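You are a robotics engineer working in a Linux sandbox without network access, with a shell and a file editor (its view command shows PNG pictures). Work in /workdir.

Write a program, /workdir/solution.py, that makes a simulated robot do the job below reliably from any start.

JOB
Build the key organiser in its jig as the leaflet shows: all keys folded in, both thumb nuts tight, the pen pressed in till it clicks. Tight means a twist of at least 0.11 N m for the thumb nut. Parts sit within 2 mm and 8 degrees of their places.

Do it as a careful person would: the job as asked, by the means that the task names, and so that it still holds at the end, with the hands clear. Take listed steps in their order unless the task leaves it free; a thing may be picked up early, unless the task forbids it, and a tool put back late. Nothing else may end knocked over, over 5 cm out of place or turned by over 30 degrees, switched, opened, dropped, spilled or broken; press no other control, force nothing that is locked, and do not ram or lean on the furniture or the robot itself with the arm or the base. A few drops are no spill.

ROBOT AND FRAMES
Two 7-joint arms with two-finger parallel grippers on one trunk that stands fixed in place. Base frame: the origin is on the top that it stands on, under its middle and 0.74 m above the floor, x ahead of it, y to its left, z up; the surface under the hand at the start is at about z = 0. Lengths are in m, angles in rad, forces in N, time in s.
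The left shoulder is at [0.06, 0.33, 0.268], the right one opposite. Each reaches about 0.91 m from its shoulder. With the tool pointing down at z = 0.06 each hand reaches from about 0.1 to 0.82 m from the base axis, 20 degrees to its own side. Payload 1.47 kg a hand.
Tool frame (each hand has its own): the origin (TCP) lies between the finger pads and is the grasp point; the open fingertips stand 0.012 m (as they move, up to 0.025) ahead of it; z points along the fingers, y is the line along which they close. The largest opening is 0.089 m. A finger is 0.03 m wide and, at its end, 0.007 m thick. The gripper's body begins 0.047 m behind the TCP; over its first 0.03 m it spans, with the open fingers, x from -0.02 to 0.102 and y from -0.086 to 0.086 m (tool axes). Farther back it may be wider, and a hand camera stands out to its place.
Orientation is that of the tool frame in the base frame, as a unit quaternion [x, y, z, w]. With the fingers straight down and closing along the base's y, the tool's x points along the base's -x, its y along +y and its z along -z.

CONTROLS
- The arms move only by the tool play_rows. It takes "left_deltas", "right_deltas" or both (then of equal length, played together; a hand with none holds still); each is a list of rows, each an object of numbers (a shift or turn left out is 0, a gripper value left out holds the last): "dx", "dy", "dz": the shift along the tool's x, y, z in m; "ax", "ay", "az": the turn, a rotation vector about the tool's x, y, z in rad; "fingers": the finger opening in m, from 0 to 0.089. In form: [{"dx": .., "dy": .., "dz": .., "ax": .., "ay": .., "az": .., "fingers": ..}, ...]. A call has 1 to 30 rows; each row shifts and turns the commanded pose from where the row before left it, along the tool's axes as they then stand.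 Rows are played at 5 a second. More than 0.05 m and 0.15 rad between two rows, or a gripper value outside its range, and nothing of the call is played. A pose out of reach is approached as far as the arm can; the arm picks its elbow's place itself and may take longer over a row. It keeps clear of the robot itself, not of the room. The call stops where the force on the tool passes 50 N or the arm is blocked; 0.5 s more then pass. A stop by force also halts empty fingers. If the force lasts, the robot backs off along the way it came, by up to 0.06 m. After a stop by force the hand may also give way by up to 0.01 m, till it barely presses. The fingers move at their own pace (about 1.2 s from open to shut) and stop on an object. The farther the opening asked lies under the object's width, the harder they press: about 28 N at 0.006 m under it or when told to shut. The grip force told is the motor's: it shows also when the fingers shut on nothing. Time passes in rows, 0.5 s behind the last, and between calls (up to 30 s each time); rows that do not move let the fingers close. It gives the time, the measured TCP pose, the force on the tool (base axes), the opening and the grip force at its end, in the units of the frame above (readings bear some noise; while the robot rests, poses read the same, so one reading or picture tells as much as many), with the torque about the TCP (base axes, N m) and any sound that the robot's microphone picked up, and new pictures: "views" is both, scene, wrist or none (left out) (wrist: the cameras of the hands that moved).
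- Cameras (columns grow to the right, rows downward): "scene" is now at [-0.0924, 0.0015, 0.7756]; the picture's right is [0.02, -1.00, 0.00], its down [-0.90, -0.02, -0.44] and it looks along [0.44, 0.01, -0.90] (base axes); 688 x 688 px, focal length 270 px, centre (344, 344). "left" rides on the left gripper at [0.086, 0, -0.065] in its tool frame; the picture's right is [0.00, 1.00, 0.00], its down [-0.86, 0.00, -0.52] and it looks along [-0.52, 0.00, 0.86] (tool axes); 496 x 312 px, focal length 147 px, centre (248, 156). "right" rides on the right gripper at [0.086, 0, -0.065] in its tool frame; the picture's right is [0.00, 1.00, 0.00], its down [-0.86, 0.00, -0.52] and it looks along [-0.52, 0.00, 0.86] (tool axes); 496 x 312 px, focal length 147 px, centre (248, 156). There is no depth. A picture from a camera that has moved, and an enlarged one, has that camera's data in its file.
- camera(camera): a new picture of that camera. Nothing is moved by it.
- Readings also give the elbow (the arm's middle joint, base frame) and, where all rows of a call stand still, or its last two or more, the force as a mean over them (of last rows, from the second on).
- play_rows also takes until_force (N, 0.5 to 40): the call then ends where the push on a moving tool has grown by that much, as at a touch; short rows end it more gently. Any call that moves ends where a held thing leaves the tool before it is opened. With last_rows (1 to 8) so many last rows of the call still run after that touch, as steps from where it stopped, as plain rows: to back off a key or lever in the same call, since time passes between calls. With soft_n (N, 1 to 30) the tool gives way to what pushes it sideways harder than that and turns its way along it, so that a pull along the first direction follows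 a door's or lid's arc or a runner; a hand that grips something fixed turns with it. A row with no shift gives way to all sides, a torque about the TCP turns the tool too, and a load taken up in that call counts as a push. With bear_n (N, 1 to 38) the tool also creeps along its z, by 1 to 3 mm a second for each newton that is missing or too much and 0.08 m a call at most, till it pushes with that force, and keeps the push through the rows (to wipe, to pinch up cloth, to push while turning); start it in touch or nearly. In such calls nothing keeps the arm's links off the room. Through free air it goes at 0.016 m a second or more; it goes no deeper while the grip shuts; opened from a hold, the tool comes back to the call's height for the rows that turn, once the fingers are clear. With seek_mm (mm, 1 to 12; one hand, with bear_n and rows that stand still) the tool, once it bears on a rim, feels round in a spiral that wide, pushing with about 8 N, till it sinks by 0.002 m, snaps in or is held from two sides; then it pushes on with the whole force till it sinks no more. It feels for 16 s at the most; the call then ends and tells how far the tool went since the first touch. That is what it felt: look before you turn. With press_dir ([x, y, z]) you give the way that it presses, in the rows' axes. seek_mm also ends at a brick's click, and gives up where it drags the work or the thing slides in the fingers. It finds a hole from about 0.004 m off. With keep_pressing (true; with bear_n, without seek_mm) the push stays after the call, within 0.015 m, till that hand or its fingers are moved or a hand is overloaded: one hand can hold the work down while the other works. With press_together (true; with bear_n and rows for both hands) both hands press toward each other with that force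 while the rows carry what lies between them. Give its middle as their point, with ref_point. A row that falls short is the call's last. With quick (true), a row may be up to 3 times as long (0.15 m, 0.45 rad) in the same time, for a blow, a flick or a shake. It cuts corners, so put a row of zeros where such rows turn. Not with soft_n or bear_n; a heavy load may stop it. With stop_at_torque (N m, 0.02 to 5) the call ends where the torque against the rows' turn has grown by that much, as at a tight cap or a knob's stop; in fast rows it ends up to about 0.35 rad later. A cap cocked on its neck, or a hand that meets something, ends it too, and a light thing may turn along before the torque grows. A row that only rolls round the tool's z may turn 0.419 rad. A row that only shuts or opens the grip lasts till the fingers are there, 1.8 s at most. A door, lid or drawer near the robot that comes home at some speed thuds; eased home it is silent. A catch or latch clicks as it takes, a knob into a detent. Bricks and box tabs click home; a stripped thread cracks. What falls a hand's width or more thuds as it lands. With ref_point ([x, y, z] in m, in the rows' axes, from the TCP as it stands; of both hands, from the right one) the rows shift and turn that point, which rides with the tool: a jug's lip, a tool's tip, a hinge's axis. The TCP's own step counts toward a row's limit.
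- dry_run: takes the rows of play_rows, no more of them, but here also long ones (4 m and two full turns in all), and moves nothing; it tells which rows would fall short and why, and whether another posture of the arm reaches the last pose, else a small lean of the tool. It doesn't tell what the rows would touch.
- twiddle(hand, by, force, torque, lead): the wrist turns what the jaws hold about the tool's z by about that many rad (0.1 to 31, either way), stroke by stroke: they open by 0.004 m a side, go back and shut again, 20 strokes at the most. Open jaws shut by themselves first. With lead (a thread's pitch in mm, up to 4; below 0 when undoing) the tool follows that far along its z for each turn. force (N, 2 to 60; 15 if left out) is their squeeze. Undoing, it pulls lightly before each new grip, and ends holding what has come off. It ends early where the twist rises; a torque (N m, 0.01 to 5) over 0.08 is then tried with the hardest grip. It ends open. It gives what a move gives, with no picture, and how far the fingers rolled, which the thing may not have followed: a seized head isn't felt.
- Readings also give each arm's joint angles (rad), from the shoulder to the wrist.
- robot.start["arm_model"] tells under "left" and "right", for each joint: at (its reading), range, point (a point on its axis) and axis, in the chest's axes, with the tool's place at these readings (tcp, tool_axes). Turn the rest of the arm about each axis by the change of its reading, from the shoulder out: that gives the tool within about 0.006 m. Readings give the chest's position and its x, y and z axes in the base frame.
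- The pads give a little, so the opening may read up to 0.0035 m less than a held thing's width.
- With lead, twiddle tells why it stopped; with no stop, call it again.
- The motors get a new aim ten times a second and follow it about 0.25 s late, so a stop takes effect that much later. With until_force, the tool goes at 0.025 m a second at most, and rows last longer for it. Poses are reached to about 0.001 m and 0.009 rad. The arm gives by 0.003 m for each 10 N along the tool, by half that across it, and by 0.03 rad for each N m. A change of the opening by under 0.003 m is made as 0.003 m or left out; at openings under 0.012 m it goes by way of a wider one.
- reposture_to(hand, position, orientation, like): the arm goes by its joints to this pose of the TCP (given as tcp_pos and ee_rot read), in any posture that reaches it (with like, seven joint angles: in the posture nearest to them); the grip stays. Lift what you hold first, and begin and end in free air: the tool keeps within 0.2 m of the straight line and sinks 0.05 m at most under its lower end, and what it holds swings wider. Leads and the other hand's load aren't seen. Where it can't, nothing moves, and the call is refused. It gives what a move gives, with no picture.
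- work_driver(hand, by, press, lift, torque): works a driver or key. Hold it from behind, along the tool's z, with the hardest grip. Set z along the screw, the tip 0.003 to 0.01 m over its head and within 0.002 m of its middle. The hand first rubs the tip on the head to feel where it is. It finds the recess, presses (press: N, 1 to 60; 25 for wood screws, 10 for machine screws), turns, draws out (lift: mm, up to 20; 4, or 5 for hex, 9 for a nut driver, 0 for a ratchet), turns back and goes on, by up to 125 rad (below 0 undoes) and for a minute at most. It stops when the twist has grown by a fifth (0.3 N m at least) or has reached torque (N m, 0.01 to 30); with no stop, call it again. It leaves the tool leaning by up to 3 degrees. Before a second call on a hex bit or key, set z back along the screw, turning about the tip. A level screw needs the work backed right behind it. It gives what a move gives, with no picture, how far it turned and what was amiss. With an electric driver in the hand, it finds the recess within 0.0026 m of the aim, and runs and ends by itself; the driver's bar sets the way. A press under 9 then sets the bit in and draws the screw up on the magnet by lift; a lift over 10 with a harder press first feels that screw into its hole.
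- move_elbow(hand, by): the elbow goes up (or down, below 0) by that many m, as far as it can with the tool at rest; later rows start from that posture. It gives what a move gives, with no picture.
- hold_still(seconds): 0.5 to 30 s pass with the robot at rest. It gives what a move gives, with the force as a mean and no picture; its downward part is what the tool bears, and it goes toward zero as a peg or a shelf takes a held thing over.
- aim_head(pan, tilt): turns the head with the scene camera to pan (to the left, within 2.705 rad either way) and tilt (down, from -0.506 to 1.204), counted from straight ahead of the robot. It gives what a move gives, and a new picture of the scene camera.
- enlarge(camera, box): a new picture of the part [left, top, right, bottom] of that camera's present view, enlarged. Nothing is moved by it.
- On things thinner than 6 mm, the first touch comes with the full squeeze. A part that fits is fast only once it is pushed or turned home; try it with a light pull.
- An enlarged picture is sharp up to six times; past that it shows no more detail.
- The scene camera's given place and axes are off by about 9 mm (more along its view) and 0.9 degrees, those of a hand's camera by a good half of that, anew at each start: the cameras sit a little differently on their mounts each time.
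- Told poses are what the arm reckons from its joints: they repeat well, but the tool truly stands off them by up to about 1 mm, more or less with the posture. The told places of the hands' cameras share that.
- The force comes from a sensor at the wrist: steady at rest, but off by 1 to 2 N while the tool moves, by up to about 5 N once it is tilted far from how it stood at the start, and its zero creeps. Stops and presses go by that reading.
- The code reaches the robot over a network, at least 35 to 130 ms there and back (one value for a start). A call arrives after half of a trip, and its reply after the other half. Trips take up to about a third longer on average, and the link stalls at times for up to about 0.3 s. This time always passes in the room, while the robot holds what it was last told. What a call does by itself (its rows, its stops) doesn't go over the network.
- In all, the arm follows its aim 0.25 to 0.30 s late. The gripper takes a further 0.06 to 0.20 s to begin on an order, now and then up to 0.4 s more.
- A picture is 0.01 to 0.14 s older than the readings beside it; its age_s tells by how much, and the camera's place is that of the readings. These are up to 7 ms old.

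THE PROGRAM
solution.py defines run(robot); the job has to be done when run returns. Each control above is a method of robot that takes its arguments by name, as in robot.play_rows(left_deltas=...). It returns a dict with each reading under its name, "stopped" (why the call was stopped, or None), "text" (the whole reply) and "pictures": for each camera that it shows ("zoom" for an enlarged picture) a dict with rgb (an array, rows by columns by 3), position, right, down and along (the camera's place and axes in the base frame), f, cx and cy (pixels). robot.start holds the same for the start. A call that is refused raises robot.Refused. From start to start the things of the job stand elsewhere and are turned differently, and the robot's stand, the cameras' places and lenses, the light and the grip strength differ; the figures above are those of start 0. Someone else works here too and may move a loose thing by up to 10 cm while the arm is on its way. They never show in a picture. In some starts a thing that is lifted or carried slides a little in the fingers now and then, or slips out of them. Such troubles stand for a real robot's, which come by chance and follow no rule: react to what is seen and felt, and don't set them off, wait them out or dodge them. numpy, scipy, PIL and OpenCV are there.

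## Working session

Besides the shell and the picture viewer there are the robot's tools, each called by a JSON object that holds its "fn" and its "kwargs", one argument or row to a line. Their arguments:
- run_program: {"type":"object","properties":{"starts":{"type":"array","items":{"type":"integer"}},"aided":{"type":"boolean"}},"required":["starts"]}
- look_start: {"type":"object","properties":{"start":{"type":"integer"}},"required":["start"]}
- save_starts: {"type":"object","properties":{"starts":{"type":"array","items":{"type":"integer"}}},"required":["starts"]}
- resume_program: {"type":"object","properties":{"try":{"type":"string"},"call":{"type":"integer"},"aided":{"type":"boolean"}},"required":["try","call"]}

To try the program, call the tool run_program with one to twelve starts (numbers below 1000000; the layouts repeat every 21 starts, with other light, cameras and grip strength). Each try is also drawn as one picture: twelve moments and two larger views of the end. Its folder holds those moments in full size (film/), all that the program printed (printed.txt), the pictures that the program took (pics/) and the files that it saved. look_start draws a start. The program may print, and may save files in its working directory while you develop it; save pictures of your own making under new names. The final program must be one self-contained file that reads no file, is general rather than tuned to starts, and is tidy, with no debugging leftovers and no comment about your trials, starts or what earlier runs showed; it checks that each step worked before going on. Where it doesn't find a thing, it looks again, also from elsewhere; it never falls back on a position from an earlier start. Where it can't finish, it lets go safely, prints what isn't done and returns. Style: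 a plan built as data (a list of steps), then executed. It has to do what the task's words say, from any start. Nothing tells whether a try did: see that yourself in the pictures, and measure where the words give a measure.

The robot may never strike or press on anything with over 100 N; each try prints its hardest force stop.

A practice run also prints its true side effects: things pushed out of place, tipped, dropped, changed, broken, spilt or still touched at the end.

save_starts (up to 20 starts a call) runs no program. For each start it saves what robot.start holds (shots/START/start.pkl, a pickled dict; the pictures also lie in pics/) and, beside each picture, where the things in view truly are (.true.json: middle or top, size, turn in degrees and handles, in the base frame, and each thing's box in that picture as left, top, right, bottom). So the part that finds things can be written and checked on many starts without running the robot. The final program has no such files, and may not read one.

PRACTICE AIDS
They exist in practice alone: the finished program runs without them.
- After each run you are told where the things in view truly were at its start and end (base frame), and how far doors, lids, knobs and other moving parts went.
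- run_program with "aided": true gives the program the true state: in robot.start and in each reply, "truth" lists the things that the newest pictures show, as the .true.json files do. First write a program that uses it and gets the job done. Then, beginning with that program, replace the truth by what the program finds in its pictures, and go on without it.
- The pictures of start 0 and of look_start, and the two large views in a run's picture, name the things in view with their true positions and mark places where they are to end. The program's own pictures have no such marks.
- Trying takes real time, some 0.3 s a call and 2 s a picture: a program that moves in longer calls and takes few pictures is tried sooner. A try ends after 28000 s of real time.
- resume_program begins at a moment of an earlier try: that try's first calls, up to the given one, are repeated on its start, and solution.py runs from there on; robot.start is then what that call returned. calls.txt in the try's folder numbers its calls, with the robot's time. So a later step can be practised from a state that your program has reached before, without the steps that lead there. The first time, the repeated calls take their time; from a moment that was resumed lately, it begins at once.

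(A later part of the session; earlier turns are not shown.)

View /workdir/pics/ends.png

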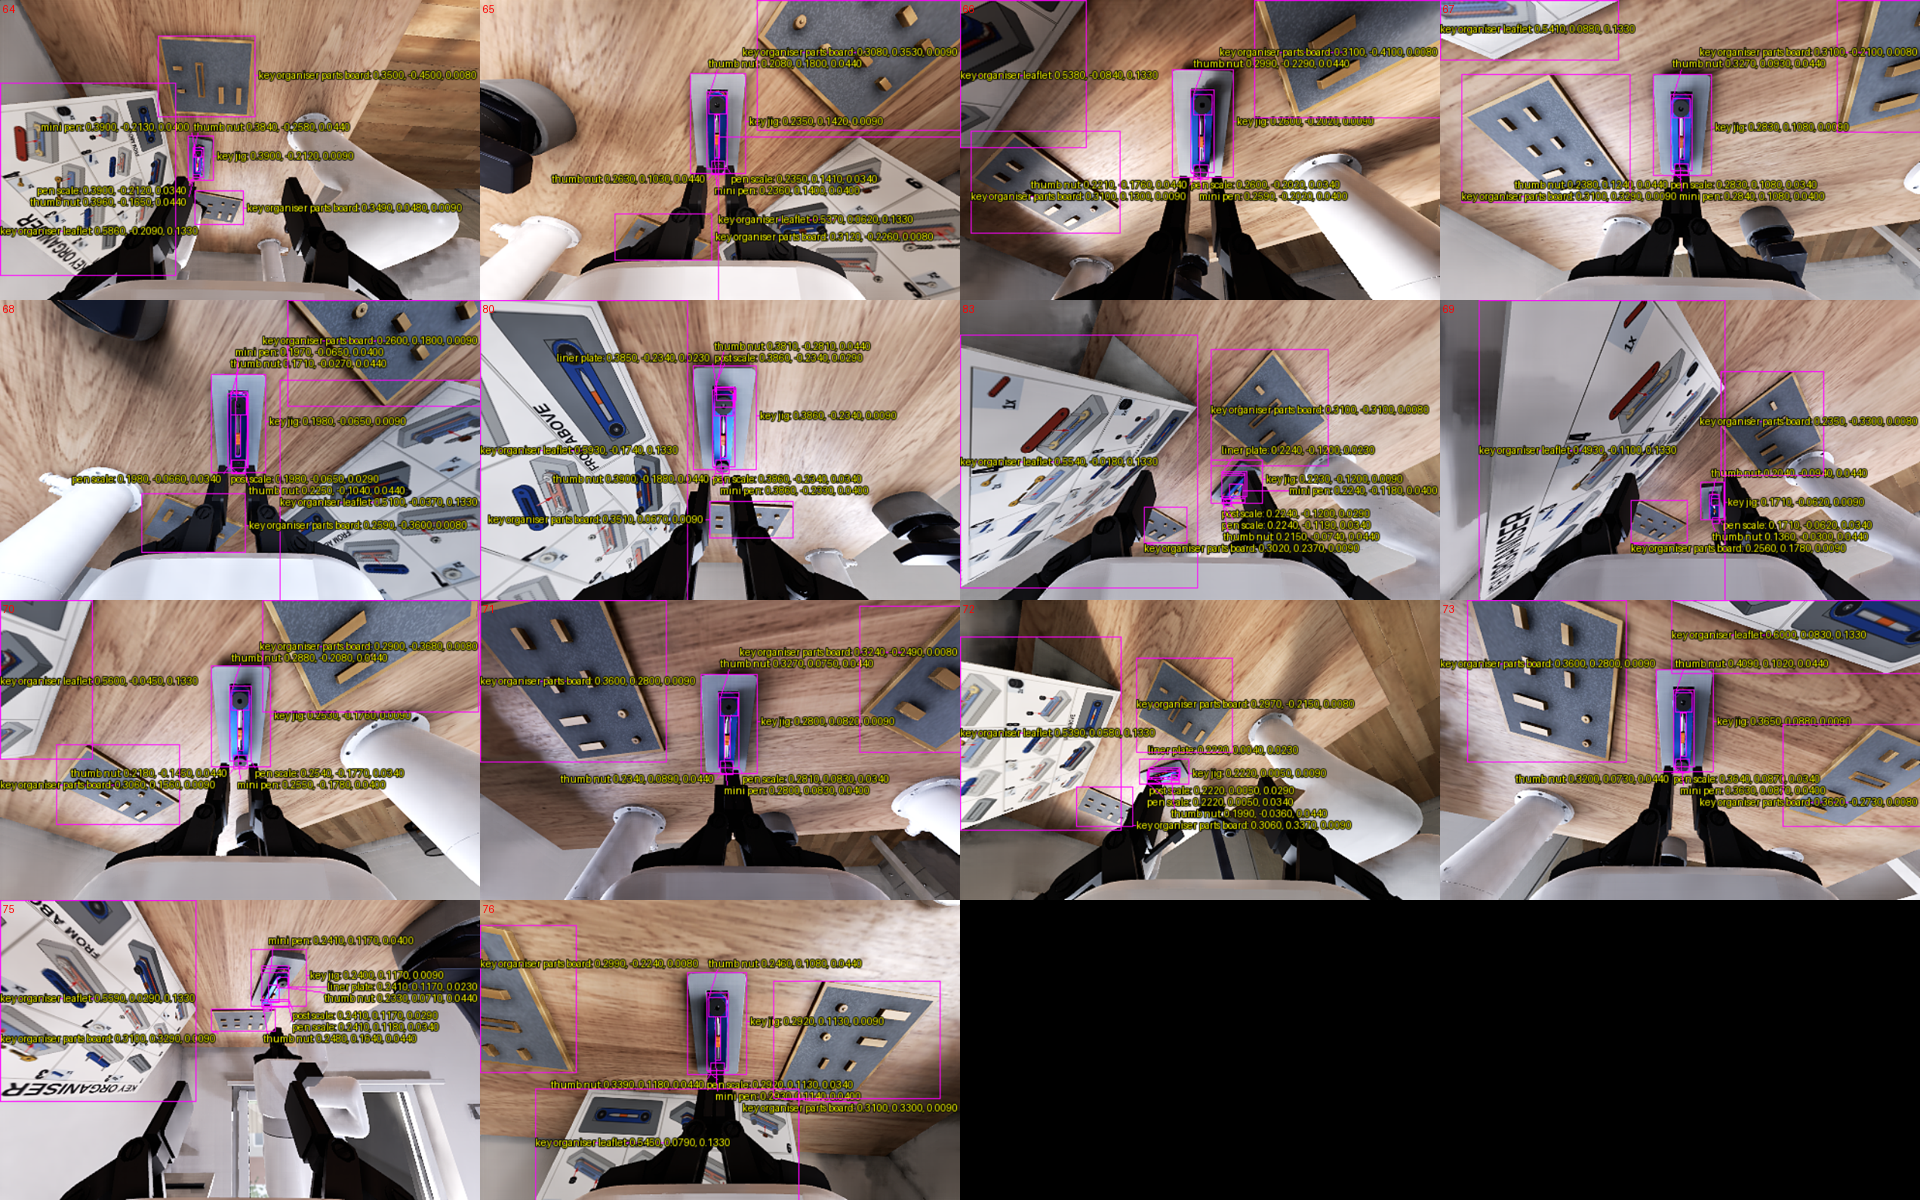

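```bash
cd /workdir; cmp solution.py runs/053_start76/solution.py && echo "same as tried"; grep -n -E "^import|^from" solution.py; grep -n -i -E "open\(|truth|pickle|\.save|imwrite|debug|trial|start [0-9]|earlier run|TODO" solution.py; grep -n "print(" solution.py; sed -n 2360,2503p solution.py
```

```text
same as tried
8:import itertools
9:import math
10:from collections import Counter, namedtuple
11:from functools import cached_property, lru_cache
13:import cv2
14:import numpy as np
15:from scipy.optimize import least_squares
16:from scipy.spatial import ConvexHull, cKDTree
17:from scipy.spatial.transform import Rotation
421:    def open(self):
642:    """The best pose near the frames, by a crowd of trial poses that closes in; blurs are in mm.
896:    trials, even = [(worth(frame), frame)], apart(flat, frame)[1] < 3 * DEG
899:        trial = refine(kind.shape, raised(flat, lift, views), views, (4, 2.5, 1.5, 0.8, 0.6)[evident:], others, slack=FLAT)
900:        trial = aligned(kind, trial, views, others)
901:        trials.append((worth(trial) + (0.3 if evident else 0.1) - 0.005 * abs(lift) / MM, trial))
902:    return max(trials, key=lambda each: each[0])[1]
916:    def merit(trial):
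917:        detail = kind.hallmark(trial, views, others) if kind.hallmark else 0
918:        edges = 1.5 * (support(kind.shape, trial, views, others) - 0.4) + 0.5 * detail if close else 0
919:        return likeness(kind, trial, views, others) + 0.3 * detail + edges
921:    def worth(trial):
922:        return merit(trial) + 0.03 * trial[2, 2]
924:    def sharpened(trial):
925:        return aligned(kind, refine(kind.shape, trial, views, (2, 1.2, 0.8, 0.6), others), views, others)
1601:                 and self.has_room(thing) and not self.is_print(thing, views)]
1631:    def is_print(self, thing, views):
1656:                print(f"could not look round {place[:2].round(2)}: {trouble}")
2065:                print(dropped)
2068:                print(trouble)
2295:            print("the jig is not where it was")
2462:                print(trouble)
2498:            print("done:", left.pop(0).words)
2500:        print(trouble)
2503:        print("NOT DONE:", step.words)
            raise Trouble("the post scale caught on the pocket's rim")
        self.inspect(arm, step, self.release(arm))

    def slide_on(self, step):
        """For parts that go down over the posts; one that lands on a post's top feels round for it.

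        The hand eases off before it opens, so that the fingers drag nothing along."""
        arm = self.fetch(step)
        thing, firm = arm.held, bite(arm.held.hold) > 2.5 * MM
        early = self.lower(arm, step, 5 if firm else 2.5) - step.entry
        if early > -4 and firm:
            arm.bear(6, seek_mm=3)
        if self.height(arm, step) > step.entry - 4:
            thing.grip = inverse(arm.tool) @ shifted(thing.frame, -np.clip(early + 0.4, -2.5, 2.5) * MM * Z)
            arm.move(shifted(arm.aim, 10 * MM * Z))
            raise Trouble(f"the {step.kind.name} missed the post")
        arm.move(shifted(arm.tool, 1.5 * MM * Z))
        self.inspect(arm, step, self.release(arm))

    def fold_in(self, step):
        """Looks at the keys that lie on top; one that stands out is swung in, and the look is then repeated."""
        scene = self.scene
        view = self.snap_jig(self.look_down_at(scene.jig.centre))
        if not scene.sight_jig(view):
            scene.find_jig()
            raise Trouble("the jig was not where it had been")
        for key in (thing for thing in scene.built if thing.kind is step.kind):
            angle = scene.swing_of(key, view)
            if abs(angle) > FOLDED:
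                self.swing_in(key, angle)
                raise Trouble(f"a {key.kind.name} stood out by {abs(angle) / DEG:.0f} degrees")

    def swing_in(self, key, angle):
        """Sets the open fingers astride the blade of a key that stands out at this angle, and pushes it round its post."""
        angles = np.linspace(angle, -math.copysign(PLAY_ASTRIDE, angle), 5)
        arcs = np.array([[spun(Z, each) @ tool for each in angles] for tool in ASTRIDE_BLADE])
        arm, index = self.mover.go_to_best([[hoisted(arc[0]), arc[0], arc[-1]] for arc in key.frame @ arcs])
        self.scene.sight_jig(self.snap_jig(arm))
        arc = key.frame @ arcs[index]
        arm.reach(shifted(arc[0], 8 * MM * Z), gap=GAP_ASTRIDE)
        arm.feel(shifted(arc[0], -2 * MM * Z), 2)
        arm.bear(2)
        arm.move(*(shifted(tool, Z * (arm.aim[2, 3] - tool[2, 3])) for tool in arc), until_force=15)
        self.draw_back(arm)

    def screw_on(self, step):
        """Sets a nut on its post, turns it down till it is tight, and makes sure of that with a firmer twist."""
        arm = self.fetch(step)
        if not self.scene.is_threaded(arm.held):
            if self.lower(arm, step, 3) > step.entry - 1:
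                arm.bear(6, seek_mm=2)
            else:
                arm.bear(4)
        place = self.goal_for(arm, step)[:3, 3] + 1.5 * MM * Z
        nut, arm.held = arm.held, None
        for _ in range(6):
            tight = arm.twiddle(31, TIGHT) and (arm.twiddle(1, FIRM) or arm.twiddle(1, TIGHT))
            if tight or arm.gap < nut.hold.width + 4 * MM:
                break
            arm.move(pose(place, righted(arm.aim @ FINGERS_DOWN)[:3, :3]) @ FINGERS_DOWN)
        self.draw_back(arm)
        if not tight:
            raise Dropped(nut)
        self.inspect(arm, step, nut)

    def press_in(self, step):
        """Presses the pen into its slot till it clicks: by its tab, and failing that with shut fingers."""
        arm = self.fetch(step)
        arm.clicked = False
        if self.lower(arm, step, 3) > step.entry + 4:
            arm.move(shifted(arm.aim, 10 * MM * Z))
            raise Trouble("the pen came down on a nut")
        arm.bear(PRESSES[0], seek_mm=3)
        pen = self.release(arm)
        if not arm.clicked:
            self.inspect(arm, step, pen)
            if not self.push_home(pen):
                self.scene.unbook(pen, Thing(A_PEN, pen.frame, SURE))
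                raise Trouble("the pen did not click")

    def push_home(self, pen):
        """Presses on the tab of the pen in its slot, ever harder, and tells if it clicked."""
        tools = [pen.frame @ spin @ slid(z=TAB_TOP * MM + fingertip(0)) @ FINGERS_DOWN for spin in pen.kind.turns]
        arm, index = self.mover.go_to_best([[hoisted(tool), tool] for tool in tools])
        arm.clicked = False
        arm.grip(0)
        arm.reach(shifted(tools[index], 8 * MM * Z))
        arm.feel(shifted(tools[index], -2 * MM * Z), 2)
        for force in PRESSES:
            if not arm.clicked:
                arm.bear(force)
        self.draw_back(arm)
        return arm.clicked

    def finish(self):
        """Sets down what is still held and takes both hands clear."""
        for arm in self.arms:
            try:
                if arm.held:
                    self.lay_down(arm)
                arm.move(shifted(arm.aim, Z * max(0.15 - arm.aim[2, 3], 0.001)))
            except (Trouble, Dropped) as trouble:
                print(trouble)


# ---------------------------------------------------------------- the plan

Step = namedtuple("Step", "words kind seat entry method")


def seat_at(post, height):
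    """A pose on the post scale, in mm: on one of its posts with x pointing inward, or (post 0) in its middle."""
    return level(np.array([post * POST_AT, 0, height]) * MM, math.pi * (post > 0))


def over_posts(words, kind, height, posts=(0,)):
    return [Step(words, kind, seat_at(post, height), POST_TOP - height, Builder.slide_on) for post in posts]


PLAN = [
    Step("lay the post scale in the jig's pocket", A_POST_SCALE, seat_at(0, 0), 4.6, Builder.drop_in),
    *over_posts("put a brass key on its post", A_BRASS_KEY, 6.8, (1, -1)),
    Step("have both brass keys folded in", A_BRASS_KEY, None, None, Builder.fold_in),
    *over_posts("put the liner on the posts", A_LINER, 9.0),
    *over_posts("put a steel key on its post", A_STEEL_KEY, 11.0, (1, -1)),
    *over_posts("put a spacer ring on its post", A_RING, 13.2, (1, -1)),
    Step("have both steel keys folded in", A_STEEL_KEY, None, None, Builder.fold_in),
    *over_posts("put the pen scale on the posts, slot up", A_PEN_SCALE, 16.2),
    *[Step("screw a thumb nut on tight", A_NUT, seat_at(post, 30.2), 7.8, Builder.screw_on) for post in (1, -1)],
    Step("press the pen in till it clicks", A_PEN, seat_at(0, 22.7), 4.5, Builder.press_in),
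]


def run(robot):
    builder, left = Builder(robot, PLAN), list(PLAN)
    try:
        builder.scene.survey()
        while left and builder.do(left[0]):
            print("done:", left.pop(0).words)
    except (Trouble, ValueError) as trouble:
        print(trouble)
    builder.finish()
    for step in left:
        print("NOT DONE:", step.words)
```

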